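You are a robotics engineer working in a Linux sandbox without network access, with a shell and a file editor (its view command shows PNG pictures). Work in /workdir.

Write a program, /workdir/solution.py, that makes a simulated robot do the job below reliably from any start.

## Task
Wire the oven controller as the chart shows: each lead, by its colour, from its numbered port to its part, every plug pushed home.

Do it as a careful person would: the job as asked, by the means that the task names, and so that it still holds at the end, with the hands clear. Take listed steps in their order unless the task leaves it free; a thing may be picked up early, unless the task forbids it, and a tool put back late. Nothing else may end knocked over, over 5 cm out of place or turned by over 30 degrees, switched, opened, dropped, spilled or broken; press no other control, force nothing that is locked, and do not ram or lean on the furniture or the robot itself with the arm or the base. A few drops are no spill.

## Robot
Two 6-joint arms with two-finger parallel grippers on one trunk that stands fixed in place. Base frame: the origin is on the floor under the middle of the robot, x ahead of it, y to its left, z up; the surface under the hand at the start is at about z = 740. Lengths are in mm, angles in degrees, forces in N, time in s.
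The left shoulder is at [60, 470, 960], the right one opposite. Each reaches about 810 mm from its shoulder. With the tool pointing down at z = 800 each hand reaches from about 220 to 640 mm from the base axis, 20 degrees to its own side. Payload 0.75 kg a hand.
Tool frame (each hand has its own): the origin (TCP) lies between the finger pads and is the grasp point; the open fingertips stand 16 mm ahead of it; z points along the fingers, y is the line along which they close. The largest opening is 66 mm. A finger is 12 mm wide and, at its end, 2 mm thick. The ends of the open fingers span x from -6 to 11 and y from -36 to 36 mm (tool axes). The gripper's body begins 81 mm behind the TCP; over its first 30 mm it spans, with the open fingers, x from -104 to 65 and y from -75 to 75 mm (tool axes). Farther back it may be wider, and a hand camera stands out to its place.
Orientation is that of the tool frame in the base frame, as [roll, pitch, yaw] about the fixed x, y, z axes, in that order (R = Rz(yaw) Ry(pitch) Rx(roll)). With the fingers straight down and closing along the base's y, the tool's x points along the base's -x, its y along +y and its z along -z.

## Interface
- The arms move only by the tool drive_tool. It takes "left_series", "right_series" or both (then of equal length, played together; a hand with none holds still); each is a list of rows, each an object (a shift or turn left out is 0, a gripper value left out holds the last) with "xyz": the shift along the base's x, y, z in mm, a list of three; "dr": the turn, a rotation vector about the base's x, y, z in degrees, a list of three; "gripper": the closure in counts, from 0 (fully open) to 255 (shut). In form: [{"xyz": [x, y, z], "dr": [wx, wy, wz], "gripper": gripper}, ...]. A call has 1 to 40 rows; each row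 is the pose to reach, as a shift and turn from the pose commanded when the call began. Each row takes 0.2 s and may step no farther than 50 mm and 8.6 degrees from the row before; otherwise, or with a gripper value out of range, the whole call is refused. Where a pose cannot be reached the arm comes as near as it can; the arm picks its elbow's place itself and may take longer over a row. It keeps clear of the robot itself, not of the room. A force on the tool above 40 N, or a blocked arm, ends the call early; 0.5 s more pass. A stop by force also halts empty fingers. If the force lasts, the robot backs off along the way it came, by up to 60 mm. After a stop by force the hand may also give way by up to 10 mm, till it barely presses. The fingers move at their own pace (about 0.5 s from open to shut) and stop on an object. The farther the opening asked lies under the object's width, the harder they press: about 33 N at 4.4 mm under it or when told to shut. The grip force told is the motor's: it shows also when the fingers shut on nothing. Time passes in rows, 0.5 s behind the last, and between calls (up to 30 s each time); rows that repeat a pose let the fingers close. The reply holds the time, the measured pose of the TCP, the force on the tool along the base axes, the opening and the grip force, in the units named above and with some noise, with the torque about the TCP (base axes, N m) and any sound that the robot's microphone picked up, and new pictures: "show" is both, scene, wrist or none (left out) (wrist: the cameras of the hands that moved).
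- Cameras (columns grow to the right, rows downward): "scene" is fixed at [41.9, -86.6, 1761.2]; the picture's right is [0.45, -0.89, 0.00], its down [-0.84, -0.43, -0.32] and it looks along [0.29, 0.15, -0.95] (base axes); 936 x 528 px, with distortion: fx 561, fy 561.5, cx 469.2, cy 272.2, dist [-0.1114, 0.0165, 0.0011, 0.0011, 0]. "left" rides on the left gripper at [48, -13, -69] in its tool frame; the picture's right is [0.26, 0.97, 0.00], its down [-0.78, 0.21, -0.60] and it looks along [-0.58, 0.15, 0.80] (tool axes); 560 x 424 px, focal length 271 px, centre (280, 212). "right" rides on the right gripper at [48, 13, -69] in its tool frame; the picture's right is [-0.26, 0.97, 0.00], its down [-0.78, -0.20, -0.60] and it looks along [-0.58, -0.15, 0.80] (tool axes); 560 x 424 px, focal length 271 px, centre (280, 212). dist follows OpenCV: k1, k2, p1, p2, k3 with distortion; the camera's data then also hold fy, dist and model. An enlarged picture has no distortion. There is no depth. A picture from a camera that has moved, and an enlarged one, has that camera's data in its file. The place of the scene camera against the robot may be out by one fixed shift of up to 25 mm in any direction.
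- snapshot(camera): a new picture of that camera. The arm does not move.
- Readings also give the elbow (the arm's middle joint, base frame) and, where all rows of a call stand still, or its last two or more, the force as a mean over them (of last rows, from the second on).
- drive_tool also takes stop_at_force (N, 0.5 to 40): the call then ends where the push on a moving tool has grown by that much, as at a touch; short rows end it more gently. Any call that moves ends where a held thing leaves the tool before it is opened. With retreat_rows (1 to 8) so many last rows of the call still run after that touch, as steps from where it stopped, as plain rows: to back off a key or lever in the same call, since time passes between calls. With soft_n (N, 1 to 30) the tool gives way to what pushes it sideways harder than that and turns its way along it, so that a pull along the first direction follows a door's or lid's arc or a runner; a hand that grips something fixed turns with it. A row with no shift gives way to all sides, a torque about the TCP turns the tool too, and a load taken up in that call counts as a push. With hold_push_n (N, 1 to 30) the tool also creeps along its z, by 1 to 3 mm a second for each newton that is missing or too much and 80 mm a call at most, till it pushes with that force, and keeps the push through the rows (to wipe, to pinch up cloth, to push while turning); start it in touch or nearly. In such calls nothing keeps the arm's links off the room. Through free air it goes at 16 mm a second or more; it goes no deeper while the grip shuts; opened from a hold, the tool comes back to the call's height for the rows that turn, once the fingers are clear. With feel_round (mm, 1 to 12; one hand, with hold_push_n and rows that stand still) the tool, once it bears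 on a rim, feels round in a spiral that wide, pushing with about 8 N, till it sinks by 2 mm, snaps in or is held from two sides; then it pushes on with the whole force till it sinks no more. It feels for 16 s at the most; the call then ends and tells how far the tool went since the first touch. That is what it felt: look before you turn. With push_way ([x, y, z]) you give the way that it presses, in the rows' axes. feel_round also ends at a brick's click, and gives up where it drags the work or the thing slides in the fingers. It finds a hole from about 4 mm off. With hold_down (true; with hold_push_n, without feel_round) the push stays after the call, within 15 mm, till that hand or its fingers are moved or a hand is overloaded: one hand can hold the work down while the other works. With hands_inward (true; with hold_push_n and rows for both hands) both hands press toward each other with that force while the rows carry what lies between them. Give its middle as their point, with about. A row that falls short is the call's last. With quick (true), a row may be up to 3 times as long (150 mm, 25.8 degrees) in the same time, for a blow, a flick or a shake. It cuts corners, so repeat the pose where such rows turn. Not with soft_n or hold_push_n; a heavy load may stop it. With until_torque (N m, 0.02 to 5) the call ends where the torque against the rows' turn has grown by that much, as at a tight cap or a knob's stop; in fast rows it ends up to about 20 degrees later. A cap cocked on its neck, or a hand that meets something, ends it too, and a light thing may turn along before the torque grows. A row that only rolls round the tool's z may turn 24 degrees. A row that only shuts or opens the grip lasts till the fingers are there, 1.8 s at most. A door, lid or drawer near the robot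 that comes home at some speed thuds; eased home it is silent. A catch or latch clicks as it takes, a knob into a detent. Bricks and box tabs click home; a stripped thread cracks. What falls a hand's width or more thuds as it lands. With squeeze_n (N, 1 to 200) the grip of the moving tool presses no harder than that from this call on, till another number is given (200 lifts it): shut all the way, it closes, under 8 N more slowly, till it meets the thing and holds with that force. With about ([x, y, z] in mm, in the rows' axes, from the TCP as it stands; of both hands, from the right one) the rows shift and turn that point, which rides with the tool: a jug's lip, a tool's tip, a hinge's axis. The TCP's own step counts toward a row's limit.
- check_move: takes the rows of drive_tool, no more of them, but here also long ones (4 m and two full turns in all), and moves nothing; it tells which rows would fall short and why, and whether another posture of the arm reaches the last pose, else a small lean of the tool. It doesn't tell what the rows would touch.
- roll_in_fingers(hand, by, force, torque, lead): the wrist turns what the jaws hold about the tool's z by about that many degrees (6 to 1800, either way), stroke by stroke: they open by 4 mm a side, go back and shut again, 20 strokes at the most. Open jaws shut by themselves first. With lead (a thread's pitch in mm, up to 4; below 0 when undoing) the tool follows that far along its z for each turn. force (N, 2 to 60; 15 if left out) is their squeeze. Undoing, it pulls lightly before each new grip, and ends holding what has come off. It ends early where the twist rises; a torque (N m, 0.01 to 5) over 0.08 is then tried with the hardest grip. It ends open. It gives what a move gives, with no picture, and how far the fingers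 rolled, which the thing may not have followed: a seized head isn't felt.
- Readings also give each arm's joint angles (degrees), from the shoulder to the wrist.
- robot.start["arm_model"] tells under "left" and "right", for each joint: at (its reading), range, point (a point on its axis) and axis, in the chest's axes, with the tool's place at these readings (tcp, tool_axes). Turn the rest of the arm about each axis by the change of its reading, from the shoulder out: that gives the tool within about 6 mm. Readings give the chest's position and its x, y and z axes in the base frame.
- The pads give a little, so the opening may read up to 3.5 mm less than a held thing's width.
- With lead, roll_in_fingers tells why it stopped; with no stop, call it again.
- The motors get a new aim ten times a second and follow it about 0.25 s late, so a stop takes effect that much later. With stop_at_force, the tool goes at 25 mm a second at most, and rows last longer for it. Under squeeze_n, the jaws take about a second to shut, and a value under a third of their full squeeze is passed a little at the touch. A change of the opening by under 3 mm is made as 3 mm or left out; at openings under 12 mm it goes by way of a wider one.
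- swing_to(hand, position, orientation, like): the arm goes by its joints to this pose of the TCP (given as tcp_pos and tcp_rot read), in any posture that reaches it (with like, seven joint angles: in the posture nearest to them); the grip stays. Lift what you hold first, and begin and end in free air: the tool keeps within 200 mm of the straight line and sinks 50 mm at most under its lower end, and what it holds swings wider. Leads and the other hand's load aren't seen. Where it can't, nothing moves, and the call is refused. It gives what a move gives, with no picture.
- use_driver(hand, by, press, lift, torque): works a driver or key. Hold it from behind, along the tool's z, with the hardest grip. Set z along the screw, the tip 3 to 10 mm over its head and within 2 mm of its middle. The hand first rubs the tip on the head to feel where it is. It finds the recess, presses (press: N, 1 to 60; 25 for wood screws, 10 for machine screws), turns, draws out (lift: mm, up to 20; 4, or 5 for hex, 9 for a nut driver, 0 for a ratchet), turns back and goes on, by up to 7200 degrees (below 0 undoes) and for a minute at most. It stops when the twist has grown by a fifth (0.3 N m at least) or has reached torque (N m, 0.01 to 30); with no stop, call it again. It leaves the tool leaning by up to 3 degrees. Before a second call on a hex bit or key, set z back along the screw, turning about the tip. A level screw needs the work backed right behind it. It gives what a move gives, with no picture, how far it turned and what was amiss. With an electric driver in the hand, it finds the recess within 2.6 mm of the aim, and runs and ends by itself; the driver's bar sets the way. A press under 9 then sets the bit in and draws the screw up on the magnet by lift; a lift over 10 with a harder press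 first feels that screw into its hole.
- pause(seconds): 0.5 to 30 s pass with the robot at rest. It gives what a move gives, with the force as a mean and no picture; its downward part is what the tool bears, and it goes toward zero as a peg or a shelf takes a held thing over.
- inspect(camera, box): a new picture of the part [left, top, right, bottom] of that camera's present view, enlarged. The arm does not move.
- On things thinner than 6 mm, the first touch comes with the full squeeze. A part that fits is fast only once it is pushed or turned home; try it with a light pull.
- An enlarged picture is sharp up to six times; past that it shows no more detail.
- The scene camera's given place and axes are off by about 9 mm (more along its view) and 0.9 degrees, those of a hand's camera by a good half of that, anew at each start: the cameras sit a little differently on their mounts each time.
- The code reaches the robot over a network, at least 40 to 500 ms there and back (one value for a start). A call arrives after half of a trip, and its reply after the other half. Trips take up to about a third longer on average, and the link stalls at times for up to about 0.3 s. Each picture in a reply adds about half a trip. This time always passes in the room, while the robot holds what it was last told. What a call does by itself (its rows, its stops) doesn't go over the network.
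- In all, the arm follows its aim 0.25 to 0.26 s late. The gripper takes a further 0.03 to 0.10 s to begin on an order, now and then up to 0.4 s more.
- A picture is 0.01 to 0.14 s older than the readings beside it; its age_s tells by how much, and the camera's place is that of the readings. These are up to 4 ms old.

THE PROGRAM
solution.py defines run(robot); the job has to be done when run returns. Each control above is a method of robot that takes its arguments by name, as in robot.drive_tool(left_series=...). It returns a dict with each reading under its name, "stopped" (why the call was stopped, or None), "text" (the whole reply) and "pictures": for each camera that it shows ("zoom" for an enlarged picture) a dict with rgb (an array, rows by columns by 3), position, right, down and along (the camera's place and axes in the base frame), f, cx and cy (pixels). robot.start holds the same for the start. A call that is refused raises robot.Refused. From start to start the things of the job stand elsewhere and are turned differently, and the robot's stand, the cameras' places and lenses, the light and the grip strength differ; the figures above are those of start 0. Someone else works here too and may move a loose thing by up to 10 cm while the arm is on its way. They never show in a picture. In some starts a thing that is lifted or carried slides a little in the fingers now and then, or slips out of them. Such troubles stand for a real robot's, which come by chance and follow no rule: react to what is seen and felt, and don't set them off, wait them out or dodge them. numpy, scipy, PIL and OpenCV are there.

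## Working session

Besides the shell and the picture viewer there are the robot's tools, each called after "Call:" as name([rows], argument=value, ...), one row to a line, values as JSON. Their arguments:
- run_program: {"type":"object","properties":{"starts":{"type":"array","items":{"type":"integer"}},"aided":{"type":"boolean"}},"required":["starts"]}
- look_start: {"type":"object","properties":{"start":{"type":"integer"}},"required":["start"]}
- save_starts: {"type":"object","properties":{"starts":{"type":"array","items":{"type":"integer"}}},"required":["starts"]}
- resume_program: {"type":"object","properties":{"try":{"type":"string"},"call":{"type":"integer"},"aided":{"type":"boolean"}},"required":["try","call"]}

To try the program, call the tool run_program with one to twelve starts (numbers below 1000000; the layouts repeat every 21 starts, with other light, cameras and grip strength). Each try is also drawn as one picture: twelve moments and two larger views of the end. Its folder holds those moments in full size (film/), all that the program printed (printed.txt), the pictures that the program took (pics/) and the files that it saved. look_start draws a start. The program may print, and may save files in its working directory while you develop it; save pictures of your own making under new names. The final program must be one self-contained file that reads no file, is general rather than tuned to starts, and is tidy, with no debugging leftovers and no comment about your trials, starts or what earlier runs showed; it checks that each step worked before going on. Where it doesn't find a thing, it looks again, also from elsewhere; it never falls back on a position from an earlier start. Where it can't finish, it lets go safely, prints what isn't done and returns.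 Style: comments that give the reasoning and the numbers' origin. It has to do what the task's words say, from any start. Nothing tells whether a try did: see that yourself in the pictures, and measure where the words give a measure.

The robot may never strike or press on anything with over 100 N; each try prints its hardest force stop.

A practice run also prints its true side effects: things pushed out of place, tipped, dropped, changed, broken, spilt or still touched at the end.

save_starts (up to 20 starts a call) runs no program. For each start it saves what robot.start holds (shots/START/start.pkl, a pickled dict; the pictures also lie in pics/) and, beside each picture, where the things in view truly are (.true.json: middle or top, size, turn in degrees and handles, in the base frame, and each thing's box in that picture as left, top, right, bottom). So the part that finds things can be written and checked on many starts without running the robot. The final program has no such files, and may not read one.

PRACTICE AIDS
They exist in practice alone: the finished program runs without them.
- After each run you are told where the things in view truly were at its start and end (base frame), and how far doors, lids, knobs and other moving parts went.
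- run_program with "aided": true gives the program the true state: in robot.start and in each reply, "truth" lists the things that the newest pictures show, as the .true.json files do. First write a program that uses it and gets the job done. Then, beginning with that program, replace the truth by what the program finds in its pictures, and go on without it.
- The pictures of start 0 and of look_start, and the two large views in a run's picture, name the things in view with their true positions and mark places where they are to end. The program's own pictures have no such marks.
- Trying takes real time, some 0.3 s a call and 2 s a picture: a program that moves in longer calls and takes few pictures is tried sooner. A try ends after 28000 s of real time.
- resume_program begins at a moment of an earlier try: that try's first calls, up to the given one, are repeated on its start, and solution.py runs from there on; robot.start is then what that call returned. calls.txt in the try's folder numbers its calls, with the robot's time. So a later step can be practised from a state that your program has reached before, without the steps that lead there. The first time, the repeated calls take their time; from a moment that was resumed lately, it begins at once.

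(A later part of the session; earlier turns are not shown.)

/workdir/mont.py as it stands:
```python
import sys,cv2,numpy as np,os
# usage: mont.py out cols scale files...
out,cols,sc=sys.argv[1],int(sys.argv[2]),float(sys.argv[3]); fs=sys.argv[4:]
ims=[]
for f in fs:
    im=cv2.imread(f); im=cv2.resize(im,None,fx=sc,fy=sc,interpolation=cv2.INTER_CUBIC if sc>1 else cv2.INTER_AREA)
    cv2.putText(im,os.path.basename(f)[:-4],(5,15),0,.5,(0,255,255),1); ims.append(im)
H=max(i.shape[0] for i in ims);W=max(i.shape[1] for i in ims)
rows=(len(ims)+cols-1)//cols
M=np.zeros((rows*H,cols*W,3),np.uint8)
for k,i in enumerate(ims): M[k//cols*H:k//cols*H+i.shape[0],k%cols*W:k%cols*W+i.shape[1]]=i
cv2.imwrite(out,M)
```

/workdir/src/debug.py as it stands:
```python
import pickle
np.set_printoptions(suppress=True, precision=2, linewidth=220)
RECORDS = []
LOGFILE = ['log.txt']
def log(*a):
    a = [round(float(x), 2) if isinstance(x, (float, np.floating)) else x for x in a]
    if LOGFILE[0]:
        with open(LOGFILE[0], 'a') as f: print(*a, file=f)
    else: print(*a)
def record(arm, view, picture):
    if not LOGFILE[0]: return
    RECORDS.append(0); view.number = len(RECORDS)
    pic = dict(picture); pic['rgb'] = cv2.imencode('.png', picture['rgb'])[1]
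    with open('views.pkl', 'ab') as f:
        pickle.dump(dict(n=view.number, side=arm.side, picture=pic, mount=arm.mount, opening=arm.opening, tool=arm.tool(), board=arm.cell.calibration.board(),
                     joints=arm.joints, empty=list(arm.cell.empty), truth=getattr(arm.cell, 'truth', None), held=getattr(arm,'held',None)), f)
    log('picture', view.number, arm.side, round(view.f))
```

```bash
cd /workdir; d=$(ls -d runs/*|tail -1); echo $d; sed -e 's/send right//' -e 's/  */ /g' -e 's/None//' $d/log.txt | cut -c1-330; tail -2 $d/calls.txt; python3 mont.py tmp/a.png 3 1 $(ls $d/pics/*.png | grep -v 000_ | tail -8)
```

```text
runs/006_start11
board [496.72 16.98 740. ] 1.03 336.9
mount left [-0.31 0.13 -0.31 -2.76 7.4 4.04] 98 0.98
picture 1 left 271
locate left [-1.53 0.96 0.1 -1.01 -7.15 1.41] [ 3.54 3.18 3.92 23.62 24.23 13.09] 336 0.99 True
mount right [ 0.11 0.24 0.46 3.68 -1.79 0.4 ] 97 0.97
picture 2 right 271
locate right [ 2.98 0.62 0.52 1.18 -0.93 3.25] [ 3.32 3.4 3.73 16.22 12.58 13.34] 319 0.98 True
 5 [-158.75 -152.51 157.02] q [ 54.73 17.53 99.51 -11.98 58.1 59.18] lag [ 0.41 1.2 -0.41 -0.21 -0.01 0.66] F [3.1 2.5 5.5] 65.9 
 2 [-161.48 -151.01 148. ] q [ 55.34 18.66 99.68 -12.56 57.68 60.22] lag [ 0.2 1.3 -1.03 0.18 0.43 0.25] F [-1. -3.6 3.2] 65.9 
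picture 3 right 271
locate right [ 0.27 0.07 0.22 -1.41 -0.5 0.16] [0.43 0.3 0.33 1.74 2.27 1.8 ] 192 0.96 True
 7 [-130.91 -326.42 104.78] q [ 36.83 5.12 134.06 -36.8 27.22 65.62] lag [ 0.13 -0.04 0.33 -2.01 -0.56 2.42] F [ 8.3 8.9 -4.3] 65.9 
 2 [-130.27 -330.34 109.57] q [ 36.32 3.69 135.25 -38.74 26.17 67.08] lag [ 0.12 -0.03 0.19 -1.77 -0.41 2.22] F [ 7.4 7. -3.4] 65.9 
picture 4 right 271
locate right [-0.02 0.03 0.02 0.11 0.09 -0.05] [0.39 0.35 0.39 3.56 1.43 1.61] 191 0.87 True
 5 [-110.85 -203.53 93.17] q [ 50.61 20.21 114.12 -38.97 35.15 78.98] lag [ 0.18 1.04 -1.15 0.09 0.44 0.47] F [ -6.4 -10.3 1.2] 65.9 
picture 5 right 271
locate right [ 0.06 0.01 -0.01 -0.17 0.71 -0.26] [0.31 0.24 0.3 1.21 1.35 1.5 ] 191 0.97 True
state [ 0.19 497.13 21.97 739.65 -0.75 -0.47 0.58 1.56 -0.95 -1.33 -0. -0. 0.02 0.01 -0. -0.01 -0.51 -0.19 -0.02 2.73 -1.34 -0.76 0.04 0.05 -0.05 0.07 -0.03 -0.02]
 5 [ -68.68 -295.4 65.36] q [ 34.98 20.18 121.96 -43.67 22.54 71.62] lag [-0.04 1.51 -0.64 -0.41 0.2 0.57] F [2.3 2.8 3.3] 65.9 
 2 [ -68.96 -299.69 60.64] q [ 34.48 20.77 122.07 -43.59 22.44 71.16] lag [-0. 1.5 -0.39 -0.84 0.01 0.76] F [1.3 2.2 4. ] 65.9 
 2 [ -69.78 -300.09 59.63] q [ 34.51 20.84 122.2 -43.79 22.4 71.15] lag [ 0.01 1.39 -0.25 -1.07 -0.15 0.95] F [1.5 3.5 4.5] 65.9 
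friction test
 2 [ -69.64 -301.48 58.64] q [ 34.29 20.95 122.22 -43.56 22.34 70.5 ] lag [ 0.04 1.47 -0.66 -0.94 -0.04 1.06] F [-2.3 0.3 4. ] 65.9 
 2 [ -70.31 -302.57 55.95] q [ 34.15 21.31 122.23 -43.27 22.27 70. ] lag [-0.01 1.31 -1.05 -0.88 0.1 1.01] F [-7. -4.8 3.7] 65.9 
 2 [ -68.96 -302.56 55.78] q [ 34.01 21.48 121.92 -42.76 22.34 69.35] lag [-0.05 1.34 -1.12 -1.03 0.08 1.11] F [-9.9 -5.3 3.7] 65.9 
 2 [ -66.65 -303.58 54.78] q [ 33.72 21.84 121.56 -42.79 22.37 69.21] lag [-0.04 1.27 -1.34 -0.46 0.15 0.43] F [-9.6 -3.6 3.9] 65.9 
 2 [ -66.61 -303.09 54.91] q [ 33.71 21.81 121.56 -42.59 22.23 69.1 ] lag [ 0.25 1. -0.76 -1.2 0.19 1.36] F [-3.1 -3.2 2.7] 65.9 
 2 [ -66.87 -302.3 55.17] q [ 33.91 21.79 121.6 -43.2 22.27 69.95] lag [ 0.23 0.83 -0.41 -0.95 0.09 1.06] F [2.8 1.5 1.4] 65.9 
 2 [ -68.02 -302.61 54.34] q [ 34.02 21.82 121.81 -43.71 22.24 70.59] lag [ 0.31 0.61 -0.25 -0.79 0.07 0.97] F [5.5 3. 2.2] 65.9 
 2 [ -70.86 -302.59 53.01] q [ 34.26 21.78 122.21 -43.95 22.19 71.02] lag [ 0.26 0.45 -0.26 -0.92 0.06 1.09] F [6.9 3.6 0.6] 65.9 
 2 [ -73.4 -304.06 51.18] q [ 34.3 21.81 122.62 -44.12 22.18 71.31] lag [ 0.4 0.23 -0.29 -1.11 0.02 1.35] F [ 6.9 4.8 -1.8] 65.9 
 2 [ -76.46 -304.26 49.83] q [ 34.57 21.75 123.13 -44.76 22.05 72.16] lag [ 0.43 0.01 -0.25 -1. 0.07 1.33] F [ 7.8 4.3 -2.7] 65.9 
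 2 [ -80.25 -304.45 47.87] q [ 34.92 21.75 123.67 -45.41 22.02 73.14] lag [ 0.37 -0.28 -0.23 -0.88 0.04 1.19] F [10. 6.3 -5. ] 65.9 
 2 [ -80.62 -304.34 47.8 ] q [ 34.91 21.72 123.72 -45.15 21.95 72.69] lag [ 0.09 0.03 -0.83 -0.61 0.17 0.8 ] F [ 0.8 1.8 -4.9] 65.9 
 2 [ -79.13 -304.62 48.55] q [ 34.65 21.7 123.47 -44.3 21.98 71.59] lag [ 0.06 0.34 -1.15 -0.93 0.22 1.07] F [-6. -2.7 -2.2] 65.9 
 2 [ -76.4 -304.94 49.78] q [ 34.38 21.71 123.14 -44.13 21.98 71.2 ] lag [ 0.14 0.52 -1.19 -0.74 0.28 0.9 ] F [-6.9 -3.2 -1.4] 65.9 
 2 [ -75.38 -304.04 50.6 ] q [ 34.39 21.71 122.91 -43.89 22.05 71.21] lag [ 0.4 0.66 -1.23 -0.82 0.41 0.96] F [-6.3 -5.8 -1.2] 65.9 
 2 [ -75.27 -302.42 51.2 ] q [ 34.58 21.72 122.7 -43.56 22.23 70.94] lag [ 0.48 0.79 -1.28 -0.98 0.43 1.29] F [-5.4 -5.3 -1.3] 65.9 
 2 [ -74.19 -299.03 52.89] q [ 34.96 21.71 122.29 -43.58 22.45 71.12] lag [ 0.37 0.93 -1.14 -0.79 0.41 1.16] F [-6.9 -6.2 0.7] 65.9 
 2 [ -73.1 -295.52 54.69] q [ 35.32 21.71 121.8 -43.23 22.76 70.92] lag [ 0.41 1.13 -1.05 -0.9 0.41 1.45] F [-8.3 -7.5 2.3] 65.9 
 2 [ -72.61 -295.53 54.88] q [ 35.3 21.72 121.76 -43.43 22.74 71.08] lag [ 0.03 0.92 -0.61 -0.94 0.13 1.21] F [0.6 2.1 1.6] 65.9 
 2 [ -72.2 -296.34 54.68] q [ 35.17 21.75 121.78 -43.49 22.7 71.12] lag [-0.11 0.76 -0.36 -1.05 -0.04 1.11] F [2.6 4.3 1.8] 65.9 
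 2 [ -71.79 -298.16 54.2 ] q [ 34.89 21.74 121.94 -43.69 22.46 71.09] lag [-0.1 0.62 -0.26 -1.01 -0.01 1.07] F [4.1 4.8 0.8] 65.9 
 2 [ -72.68 -300.86 52.8 ] q [ 34.62 21.75 122.29 -43.84 22.29 71.16] lag [-0.1 0.48 -0.34 -1.03 -0.04 0.95] F [ 6.4 5.6 -0.9] 65.9 
 2 [ -72.66 -303.78 51.81] q [ 34.21 21.74 122.59 -44.01 21.99 71.11] lag [ 0.03 0.36 -0.38 -1.02 0.06 0.94] F [ 6. 5.7 -1.9] 65.9 
 2 [ -72.12 -306.69 51.04] q [ 33.76 21.75 122.79 -44.09 21.75 70.72] lag [ 0.06 0.15 -0.2 -1.19 -0. 1.22] F [ 7. 5.8 -3.2] 65.9 
 2 [ -73.09 -310.4 49.66] q [ 33.3 21.68 123.31 -44.27 21.35 70.67] lag [ 0.11 0.03 -0.34 -1.25 0.09 1.17] F [ 8.6 6.8 -4.9] 65.9 
 2 [ -73.73 -309.6 49.33] q [ 33.5 21.73 123.3 -44.48 21.45 70.96] lag [ 0.33 0.17 -0.71 -0.8 0.3 0.98] F [ 2.7 1. -4.9] 65.9 
 2 [ -75.21 -307.95 49.64] q [ 33.79 21.65 123.27 -43.81 21.67 70.48] lag [ 0.45 0.45 -1.07 -1.22 0.38 1.57] F [-2.3 -3.8 -3.4] 65.9 
 2 [ -75.52 -306.74 49.94] q [ 33.97 21.64 123.2 -43.67 21.76 70.4 ] lag [ 0.55 0.59 -1.25 -1.19 0.49 1.71] F [-5.9 -5.1 -0.9] 65.9 
 2 [ -76.15 -305.91 49.9 ] q [ 34.2 21.69 123.06 -43.46 22.13 70.56] lag [ 0.32 0.22 -1.13 -0.83 0.37 0.92] F [-2. -3.8 -3.7] 65.9 
 2 [ -76.74 -306.18 49.9 ] q [ 34.21 21.65 123.04 -42.96 22.33 70.09] lag [ 0.31 -0.07 -1.14 -0.75 0.41 0.77] F [ 0.3 -1.8 -6.4] 65.9 
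 2 [ -77.23 -306.54 50.4 ] q [ 34.21 21.54 123.01 -42.38 22.61 69.32] lag [ 0.31 -0.28 -1.13 -0.77 0.38 0.93] F [ 2.3 0. -6.7] 65.9 
 2 [ -76.43 -305.56 53.82] q [ 34.26 21.03 123.06 -42.41 22.61 69.21] lag [ 0.25 -0.24 -1.22 0.08 0.77 0.15] F [ 3.3 2. -7.6] 65.9 
 2 [ -75.65 -305.48 54.2 ] q [ 34.26 21.03 123.02 -42.83 22.56 69.59] lag [ 0.26 0.23 -1.14 -0.32 0.43 0.66] F [ 2.2 1.5 -2.8] 65.9 
 2 [ -74.78 -304.92 54.8 ] q [ 34.29 21.01 123. -43.41 22.41 70.17] lag [ 0.23 0.58 -1.09 -0.3 0.33 0.69] F [-1.7 -1.5 0.7] 65.9 
 2 [ -73.98 -304.56 55.41] q [ 34.25 20.94 123.07 -43.97 22.11 70.67] lag [ 0.27 0.97 -1.14 -0.32 0.39 0.81] F [-1.9 -2.7 2.1] 65.9 
 2 [ -72.89 -303.68 55.9 ] q [ 34.3 20.99 122.89 -44.2 22.1 70.99] lag [ 0.22 1.24 -0.94 -0.66 0.16 1.12] F [-3.4 -1.4 4.4] 65.9 
 2 [ -71.92 -303.35 55.71] q [ 34.26 21.07 122.99 -45.31 21.63 72.23] lag [ 0.26 1.49 -1.03 -0.15 0.38 0.52] F [-1.3 -1.2 5. ] 65.9 
 2 [ -71.76 -303.1 52.18] q [ 34.28 21.68 122.95 -46.35 21.24 73.37] lag [ 0.24 1.37 -0.97 -0.02 0.42 0.36] F [-1.3 -0.6 4.6] 65.9 
 2 [ -71.49 -303.06 49.76] q [ 34.27 22.09 122.98 -47.44 20.87 74.42] lag [ 0.25 1.45 -0.99 0.14 0.45 0.32] F [-0.1 0.2 5.1] 65.9 
 2 [ -72.59 -302.7 49.33] q [ 34.25 22.07 122.98 -46.23 20.84 73.15] lag [ 0.27 0.98 -1. -0.14 0.82 0.58] F [-1. -1.3 0. ] 65.9 
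 2 [ -74.07 -303.63 48.72] q [ 34.26 22.07 122.96 -45.11 21.3 72.08] lag [ 0.25 0.48 -1. -0.35 0.71 0.67] F [-0.8 -2.1 -3.3] 65.9 
 2 [ -74.75 -303.69 48.33] q [ 34.3 22.12 122.87 -44.39 21.54 71.23] lag [ 0.22 0.11 -0.92 -0.47 0.71 0.87] F [ 0.6 0.3 -4.5] 65.9 
dither test
 8 [ -74.97 -304.06 48.6 ] q [ 34.33 22.08 122.81 -44.15 21.85 71.01] lag [ 0.19 0.15 -0.86 -0.72 0.4 1.1 ] F [ 0.6 -0.3 -5.1] 65.9 
 8 [ -75.37 -304.79 48.41] q [ 34.25 22. 123.08 -44.63 21.56 71.44] lag [ 0.27 0.24 -1.14 -0.24 0.7 0.67] F [-2.8 -1.7 -4.6] 65.9 
 4 [ -67.45 -321.89 57.75] q [ 34.26 21.96 120.57 -45.76 29.75 85.85] lag [ 0.15 -0.54 -1.27 0.48 0.44 -0.12] F [-1.1 -2.2 -6.1] 34.9 
 2 [ -64.84 -318.56 64.34] q [ 34.31 21.14 120.26 -45. 29.73 85.03] lag [-0.06 -0.58 -0.97 0.36 0.01 0.05] F [ 0.2 1.1 -6.3] 34.9 
picture 6 right 271
locate right [-0.09 0.07 -0.08 -0.02 -0.19 -0.62] [0.23 0.22 0.26 1.23 1.1 1.08] 74 0.76 True
plug [ 3.77 3.02 -0.22 -0.38 -1.78] 76 0.88 [0.41 0.06 0.47 0.14 0.4 ]
 2 [ -58.25 -316.04 46.46] q [ 33.99 24.24 120.34 -52.24 25.76 93.11] lag [-0.01 1.6 -1.6 1.04 0.41 -0.41] F [-5.3 -2.5 4.6] 34.9 
 2 [ -61.63 -318.61 30.79] q [ 34.03 26.74 119.75 -52.18 26.02 93.72] lag [-0.01 1.38 -1.82 1.72 0.62 -1.58] F [-7.6 -7.2 5.2] 34.9 
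 2 [ -61.63 -317.3 31.34] q [ 34.02 26.71 119.39 -50.47 26.22 91.57] lag [ 0.02 1.19 -1.63 0.58 0.6 -0.46] F [-8.3 -6.5 2.2] 34.9 
 2 [ -59.51 -317.69 32.48] q [ 34. 26.7 119.31 -51.68 26.29 92.63] lag [ 0.05 1.01 -1.36 0.72 0.49 -0.47] F [-2.9 -0.8 3.5] 34.9 
picture 7 right 271
 2 [ -57.93 -317.39 22.07] q [ 34.01 28.54 119.21 -55.78 25.04 97.23] lag [ 0.09 1.46 -1.15 1.1 0.16 -0.83] F [-0.4 0. 4.8] 34.9 
 2 [ -58.99 -316.59 19.11] q [ 34.04 28.93 119.25 -55.92 24.6 97.16] lag [ 0.09 1.55 -0.97 1.43 0.27 -0.94] F [0.8 1.2 8.3] 35.2 
picture 8 right 271
 5 [ -59.14 -318.98 19.07] q [ 33.88 28.9 119.34 -55.94 24.9 97.06] lag [ 0.25 1.58 -1.06 1.45 -0.02 -0.84] F [-0.7 -2. 9. ] 12.5 
time_s: 74.6 | left_tcp_pos: [261.8, 125.9, 1074.2] | left_tcp_rot: [179.2, -0.3, 180.0] | left_contact_force: [-0.8, 0.9, -0.2] | left_mean force: [-0.07, 0.45, -0.05] | left_torque: [0.0, 0.01, -0.01] | left_opening: 65.9 | left_grasp_force: 0.1 | left_joint angles: [59.6, 8.4, 0.0, 76.6, 0.0, 95.8, 59.6] | left_elbow: [112.0,
picture 9 right 271
in hand [-0.09 0.29 0.11 2.04 0.65 -0.49]
 3 [ -66.2 -318.17 55.11] q [ 34.19 22.68 119.31 -42.68 30.11 83.03] lag [ 0.09 -0.28 -0.83 0.24 0.27 0.15] F [ 6.7 3.7 -7.2] 12.5 
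 2 [ -62.53 -316.62 66.79] q [ 34.26 21.06 119.35 -43.18 30.37 83.32] lag [-0.13 -0.44 -0.91 0.03 0.3 0.28] F [ 2.1 2.2 -8. ] 12.5 
picture 10 right 271
picture 11 right 815
 4 [ -51.22 -296.39 66.65] q [ 33.26 21.36 119.81 -43.71 21.33 70.44] lag [-0.13 1.35 -0.61 0.55 0.28 -0.57] F [0.4 3.3 2.7] 12.5 
 2 [ -56.46 -300.12 52.35] q [ 33.24 23.17 119.99 -43.82 21.36 69.89] lag [ 0.02 1.46 -0.62 0.45 0.48 -0.22] F [2.5 2.1 3.6] 12.5 
 2 [ -58.87 -301.76 49.83] q [ 33.23 23.35 120.16 -43.21 21.63 69.47] lag [ 0.18 1.34 -0.75 -0.24 0.37 0.55] F [-2.4 -2. 2.7] 12.5 
 2 [ -58.48 -301.27 49.92] q [ 33.28 23.39 120.09 -43.39 21.63 69.86] lag [ 0.29 1.17 -0.79 -0.76 0.28 0.93] F [-0.6 0.3 3.5] 12.5 
 2 [ -57.45 -301.33 50.47] q [ 33.31 23.38 120.12 -44.53 21.51 70.6 ] lag [ 0.38 1.01 -0.86 -0.16 0.31 0.59] F [ 0.4 -0.1 2. ] 12.5 
picture 12 right 271
locate right [-0.04 -0.02 0.03 -0.43 0.14 -0.35] [0.21 0.21 0.25 1.11 0.94 0.97] 75 0.88 True
picture 13 right 948
[('green', array([ -51.41, -303.15, 37.7 ]), 0.0, 90), ('green', array([ -67.73, -373.08, 6.7 ]), -15.0, 90)]
79 83.7 s inspect
80 84.9 s pause
```

View /workdir/tmp/a.png

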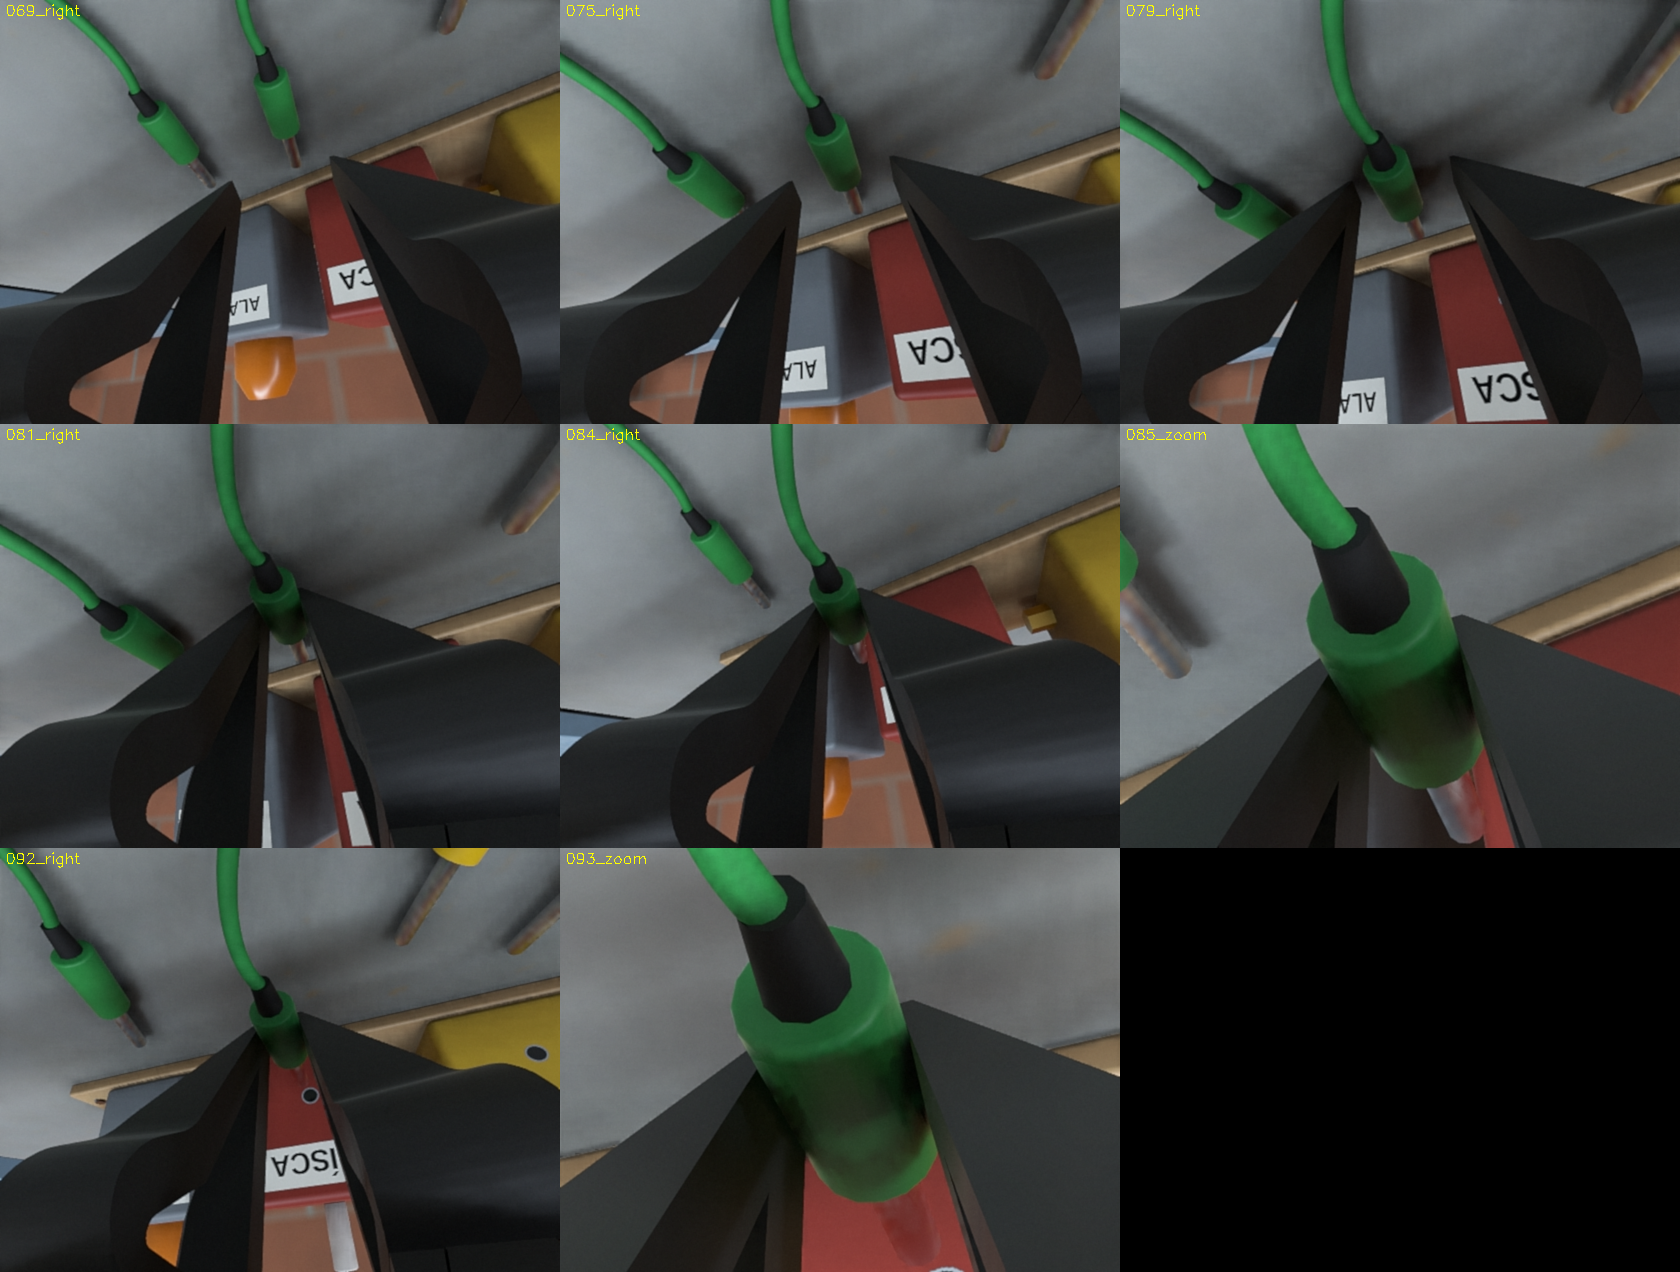

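```bash
cd /workdir && ls -la . src dev runs && cat build.sh
```

```text
.:
total 88
drwxr-xr-x  9 agent agent  4096 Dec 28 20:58 .
drwxr-xr-x 22 root  root   4096 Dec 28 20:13 ..
-rwxr-xr-x  1 agent agent   222 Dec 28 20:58 build.sh
drwxr-xr-x  2 agent agent  4096 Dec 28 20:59 dev
-rw-r--r--  1 agent agent  1703 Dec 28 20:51 lib0.py
-rw-r--r--  1 agent agent   611 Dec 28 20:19 mont.py
drwxr-xr-x  2 agent agent  4096 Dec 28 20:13 pics
drwxr-xr-x 11 agent agent  4096 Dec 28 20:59 runs
drwxr-xr-x 22 agent agent  4096 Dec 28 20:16 shots
-rw-r--r--  1 agent agent 33271 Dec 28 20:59 solution.py
drwxr-xr-x  2 agent agent  4096 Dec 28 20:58 src
drwxr-xr-x  3 agent agent  4096 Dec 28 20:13 start0
drwxr-xr-x  2 agent agent  4096 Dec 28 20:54 tmp

dev:
total 60
drwxr-xr-x 2 agent agent 4096 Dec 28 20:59 .
drwxr-xr-x 9 agent agent 4096 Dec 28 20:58 ..
-rw-r--r-- 1 agent agent 6361 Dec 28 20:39 board0.py
-rw-r--r-- 1 agent agent 2706 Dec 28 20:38 core0.py
-rw-r--r-- 1 agent agent 1067 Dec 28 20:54 fing0.py
-rw-r--r-- 1 agent agent 1007 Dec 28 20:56 kin0.py
-rw-r--r-- 1 agent agent 2422 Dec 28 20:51 plug0.py
-rw-r--r-- 1 agent agent 1755 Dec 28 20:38 t1.py
-rw-r--r-- 1 agent agent 1684 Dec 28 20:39 t2.py
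-rw-r--r-- 1 agent agent 3968 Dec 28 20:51 t3.py
-rw-r--r-- 1 agent agent 3609 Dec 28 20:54 t4.py
-rw-r--r-- 1 agent agent 1774 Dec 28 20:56 t5.py
-rw-r--r-- 1 agent agent  483 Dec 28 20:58 t6.py
-rw-r--r-- 1 agent agent 2208 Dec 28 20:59 x1.py

runs:
total 44
drwxr-xr-x 11 agent agent 4096 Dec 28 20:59 .
drwxr-xr-x  9 agent agent 4096 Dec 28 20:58 ..
drwxr-xr-x  3 agent agent 4096 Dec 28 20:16 002_start1
drwxr-xr-x  4 agent agent 4096 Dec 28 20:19 003_start0
drwxr-xr-x  4 agent agent 4096 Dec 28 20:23 004_start0
drwxr-xr-x  4 agent agent 4096 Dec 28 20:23 004_start11
drwxr-xr-x  4 agent agent 4096 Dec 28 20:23 004_start16
drwxr-xr-x  4 agent agent 4096 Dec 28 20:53 005_start0
drwxr-xr-x  4 agent agent 4096 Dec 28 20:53 005_start11
drwxr-xr-x  4 agent agent 4096 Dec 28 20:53 005_start3
drwxr-xr-x  4 agent agent 4096 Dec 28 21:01 006_start11

src:
total 52
drwxr-xr-x 2 agent agent 4096 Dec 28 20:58 .
drwxr-xr-x 9 agent agent 4096 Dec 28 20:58 ..
-rw-r--r-- 1 agent agent 1957 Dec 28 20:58 a_geometry.py
-rw-r--r-- 1 agent agent 7415 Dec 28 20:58 b_fitting.py
-rw-r--r-- 1 agent agent 9828 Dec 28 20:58 c_models.py
-rw-r--r-- 1 agent agent 4102 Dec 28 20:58 d_arms.py
-rw-r--r-- 1 agent agent  899 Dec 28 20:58 debug.py
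-rw-r--r-- 1 agent agent 6862 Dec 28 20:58 e_hand.py
#!/bin/bash
# dev build: parts + debug + optional test file
cd /workdir; cat src/a_*.py src/debug.py src/[b-c]_*.py src/d_*.py src/[e-z]_*.py $@ > solution.py; python3 -c "import ast;ast.parse(open('solution.py').read())"
```

```bash
cd /workdir && cat src/a_geometry.py src/debug.py src/b_fitting.py
```

```text
import cv2
import numpy as np
from scipy.spatial.transform import Rotation

# ---------------------------------------------------------------- poses
# A pose is a 4 x 4 matrix. A small change of pose is six numbers: a rotation
# vector in degrees and a shift in mm.


def unit(v):
    v = np.asarray(v, float)
    return v / (np.linalg.norm(v, axis=-1, keepdims=True) + 1e-12)


def turn(rotvec):
    return Rotation.from_rotvec(np.array(rotvec, float), degrees=True).as_matrix()


def pose(position=(0, 0, 0), heading=0.0, pitch=0.0, roll=0.0):
    """Pose whose x axis has this heading and points up by pitch."""
    T = np.eye(4)
    T[:3, :3] = Rotation.from_euler("xyz", [roll, -pitch, heading], degrees=True).as_matrix()
    T[:3, 3] = position
    return T


def frame(axes, position):
    """Pose from axes (columns) that may be a little out of square."""
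    u, _, vt = np.linalg.svd(np.array(axes, float))
    T = pose(position)
    T[:3, :3] = u @ vt
    return T


def inv(T):
    return np.linalg.inv(T)


def carry(T, points):
    return np.asarray(points, float) @ T[:3, :3].T + T[:3, 3]


def nudge(T, change):
    """T turned about its own origin and shifted, in its parent's axes."""
    moved = T.copy()
    moved[:3, :3] = turn(change[:3]) @ T[:3, :3]
    moved[:3, 3] += change[3:]
    return moved


def shifted(T, shift):
    return pose(shift) @ T


def gap(goal, T):
    """The change that nudges T onto goal."""
    rotvec = Rotation.from_matrix(goal[:3, :3] @ T[:3, :3].T).as_rotvec(degrees=True)
    return np.r_[rotvec, goal[:3, 3] - T[:3, 3]]


def heading_of(T):
    return np.degrees(np.arctan2(T[1, 0], T[0, 0]))


def pitch_of(T):
    return np.degrees(np.arcsin(np.clip(T[2, 0], -1, 1)))


def wrapped(angle):
    return (angle + 180) % 360 - 180


def spaced(a, b, count):
    """Points evenly spread between a and b, without the ends."""
    return np.linspace(np.array(a, float), np.array(b, float), count + 2)[1:-1]


import pickle
np.set_printoptions(suppress=True, precision=2, linewidth=220)
RECORDS = []
LOGFILE = ['log.txt']
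def log(*a):
    a = [round(float(x), 2) if isinstance(x, (float, np.floating)) else x for x in a]
    if LOGFILE[0]:
        with open(LOGFILE[0], 'a') as f: print(*a, file=f)
    else: print(*a)
def record(arm, view, picture):
    if not LOGFILE[0]: return
    RECORDS.append(0); view.number = len(RECORDS)
    pic = dict(picture); pic['rgb'] = cv2.imencode('.png', picture['rgb'])[1]
    with open('views.pkl', 'ab') as f:
        pickle.dump(dict(n=view.number, side=arm.side, picture=pic, mount=arm.mount, opening=arm.opening, tool=arm.tool(), board=arm.cell.calibration.board(),
                     joints=arm.joints, empty=list(arm.cell.empty), truth=getattr(arm.cell, 'truth', None), held=getattr(arm,'held',None)), f)
    log('picture', view.number, arm.side, round(view.f))


# ---------------------------------------------------------------- pictures


def tone(rgb):
    """Brightness and two hue values as logarithms, so that exposure and colour
    cast only add a constant. The 12 keeps the grain of dark pixels down."""
    r, g, b = np.moveaxis(np.log(np.asarray(rgb, np.float32) + 12), -1, 0)
    return np.stack([(r + g + b) / 3, r - g, g - b], -1)


def sample(image, uv):
    """Image values at sub-pixel places."""
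    flat = np.float32(uv).reshape(-1, uv.shape[-2], 2)
    values = cv2.remap(image, flat[..., 0], flat[..., 1], cv2.INTER_LINEAR,
                       borderMode=cv2.BORDER_REPLICATE)
    return values.reshape(uv.shape[:-1] + image.shape[2:])


class View:
    """A picture with its lens. free marks the pixels that no finger hides."""

    def __init__(self, picture):
        self.f = float(picture["f"])
        self.centre = np.array([picture["cx"], picture["cy"]], float)
        rgb = picture["rgb"]
        if "dist" in picture:
            lens = np.array([[self.f, 0, self.centre[0]],
                             [0, picture.get("fy", self.f), self.centre[1]], [0, 0, 1]])
            square = lens.copy()
            square[1, 1] = self.f
            rgb = cv2.undistort(rgb, lens, np.array(picture["dist"], float), None, square)
        self.rgb = rgb.astype(np.float32)
        self.size = np.array(rgb.shape[1::-1])
        self.free = np.ones(rgb.shape[:2], np.float32)
        axes = np.column_stack([picture["right"], picture["down"], picture["along"]])
        self.told = frame(axes, picture["position"])

    def pixels(self, camera, points):
        seen = (np.asarray(points, float) - camera[:3, 3]) @ camera[:3, :3]
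        return self.project(seen)

    def project(self, seen):
        return self.centre + self.f * seen[..., :2] / np.maximum(seen[..., 2:], 1e-3)

    def rays(self, camera, uv):
        flat = (np.asarray(uv, float) - self.centre) / self.f
        return np.concatenate([flat, np.ones_like(flat[..., :1])], -1) @ camera[:3, :3].T

    def shows(self, uv):
        inside = ((uv > 2) & (uv < self.size - 3)).all(-1)
        return inside & (sample(self.free, np.clip(uv, -9, 9999)) > 0.5)

    def tones(self):
        """Tone of each pixel against the grey that fills most of a picture: the table."""
        tones = tone(self.rgb)
        some = tones[::4, ::4][self.free[::4, ::4] > 0.5]
        grey = some[(np.hypot(some[:, 1], some[:, 2]) < 0.22) & (some[:, 0] > 4.2)]
        return tones - np.median(grey if len(grey) > 50 else some, axis=0)


class Outline:
    """Points on a thing's visible edges, each with the edge's direction, the way
    out of the thing, and how the colour changes that way (zero: unknown)."""

    def __init__(self):
        self.pieces = []

    def add(self, points, along, outward, step=(0, 0, 0), keep=True):
        columns = [np.broadcast_to(np.array(c, float), points.shape)
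                   for c in (points, along, outward, unit(step))]
        self.pieces.append(np.stack(columns)[:, np.broadcast_to(keep, len(points))])

    def arrays(self):
        return np.concatenate(self.pieces, axis=1)


def find_edges(view, uv, normals, steps, reach):
    """Offset along each normal to the best edge within reach pixels, and its strength."""
    t = np.arange(-reach - 1, reach + 1.01, 0.5)
    line = uv[:, None] + t[:, None] * normals[:, None]
    sideways = normals[:, None, ::-1] * [1, -1]
    profile = sum(sample(view.rgb, line + k * sideways) for k in (-1, 0, 1)) / 3
    slope = profile[:, 2:] - profile[:, :-2]
    strength = np.where(steps.any(1)[:, None], (slope * steps[:, None]).sum(2),
                        np.linalg.norm(slope, axis=2))
    before, here, after, t = strength[:, :-2], strength[:, 1:-1], strength[:, 2:], t[2:-2]
    peaks = np.where((here >= before) & (here > after), here, 0)
    best = np.argmax(peaks * np.exp(-0.5 * (t / (0.8 * reach + 0.5)) ** 2), axis=1)
    at = np.arange(len(uv)), best
    bend = np.minimum(before[at] - 2 * here[at] + after[at], -1e-6)
    return t[best] + np.clip(0.25 * (before[at] - after[at]) / bend, -0.5, 0.5), peaks[at]


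class Fit:
    """Lays a model's outline on the edges of pictures from one camera pose.

    outline(eye) gives the model's edges as seen from eye, camera(x) the camera's
    pose in the model's frame for unknowns x, which are 0 with covariance prior
    beforehand. The search narrows through reaches (pixels). Afterwards x and
    covariance hold the result, found the count of points that lie on an edge,
    and share their part of all that should show."""

    NOISE = 0.6  # pixels; edges scatter by 0.2, but neighbours err alike

    def __init__(self, views, outline, camera, prior, reaches, start=None):
        self.x = np.zeros(len(prior)) if start is None else np.array(start, float)
        self.covariance, self.found, self.share = prior, 0, 0.0
        belief = np.linalg.inv(prior)
        for reach in reaches:
            eye = camera(self.x)
            others = [camera(self.x + 0.01 * e) for e in np.eye(len(prior))]
            model = outline(eye[:3, 3])
            measured = [self.measure(view, model, eye, others, reach) for view in views]
            slopes, offsets, trust = (np.concatenate(m) for m in zip(*measured))
            if len(offsets) < 6:
                return
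            change = np.zeros(len(prior))
            for width in np.geomspace(reach, max(reach / 4, 1.0), 6):
                weight = trust / (1 + ((offsets - slopes @ change) / width) ** 2) ** 2
                weight /= max(self.NOISE, 0.15 * reach) ** 2
                information = slopes.T @ (weight[:, None] * slopes) + belief
                change = np.linalg.solve(information, slopes.T @ (weight * offsets) - belief @ self.x)
            self.x = self.x + change
        on_edge = (np.abs(offsets - slopes @ change) < 1.0) & (trust > 0.3)
        self.covariance = np.linalg.inv(information)
        self.found, self.share = int(on_edge.sum()), float(on_edge.mean())

    @staticmethod
    def measure(view, model, eye, others, reach):
        points, along, outward, steps = model[:, view.shows(view.pixels(eye, model[0]))]
        if not len(points):
            return np.zeros((0, len(others))), np.zeros(0), np.zeros(0)
        uv = view.pixels(eye, points)
        normals = unit(view.pixels(eye, points + 0.1 * along) - uv)[:, ::-1] * [1, -1]
        normals *= np.sign(((view.pixels(eye, points + 0.1 * outward) - uv) * normals).sum(1))[:, None]
        offsets, strength = find_edges(view, uv, normals, steps, reach)
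        slopes = np.stack([((view.pixels(o, points) - uv) * normals).sum(1) for o in others], 1)
        # Grain alone makes slopes of up to 4 grey levels a pixel.
        return slopes / 0.01, offsets, np.clip(strength / 4 - 1, 0, 1)


def search(score, spread, rounds, seed=0):
    """Best x of score(many x), by drawing ever closer round the best so far."""
    random = np.random.default_rng(seed)
    best = np.zeros((1, len(spread)))
    for scale, count in rounds:
        drawn = best[random.integers(len(best), size=count)]
        x = np.vstack([best, drawn + random.normal(size=drawn.shape) * spread * scale])
        scores = np.concatenate([score(part) for part in np.array_split(x, 1 + len(x) // 500)])
        order = np.argsort(-scores)
        best = x[order[:max(3, int(25 * scale))]]
    return best[0], scores[order[0]]
```

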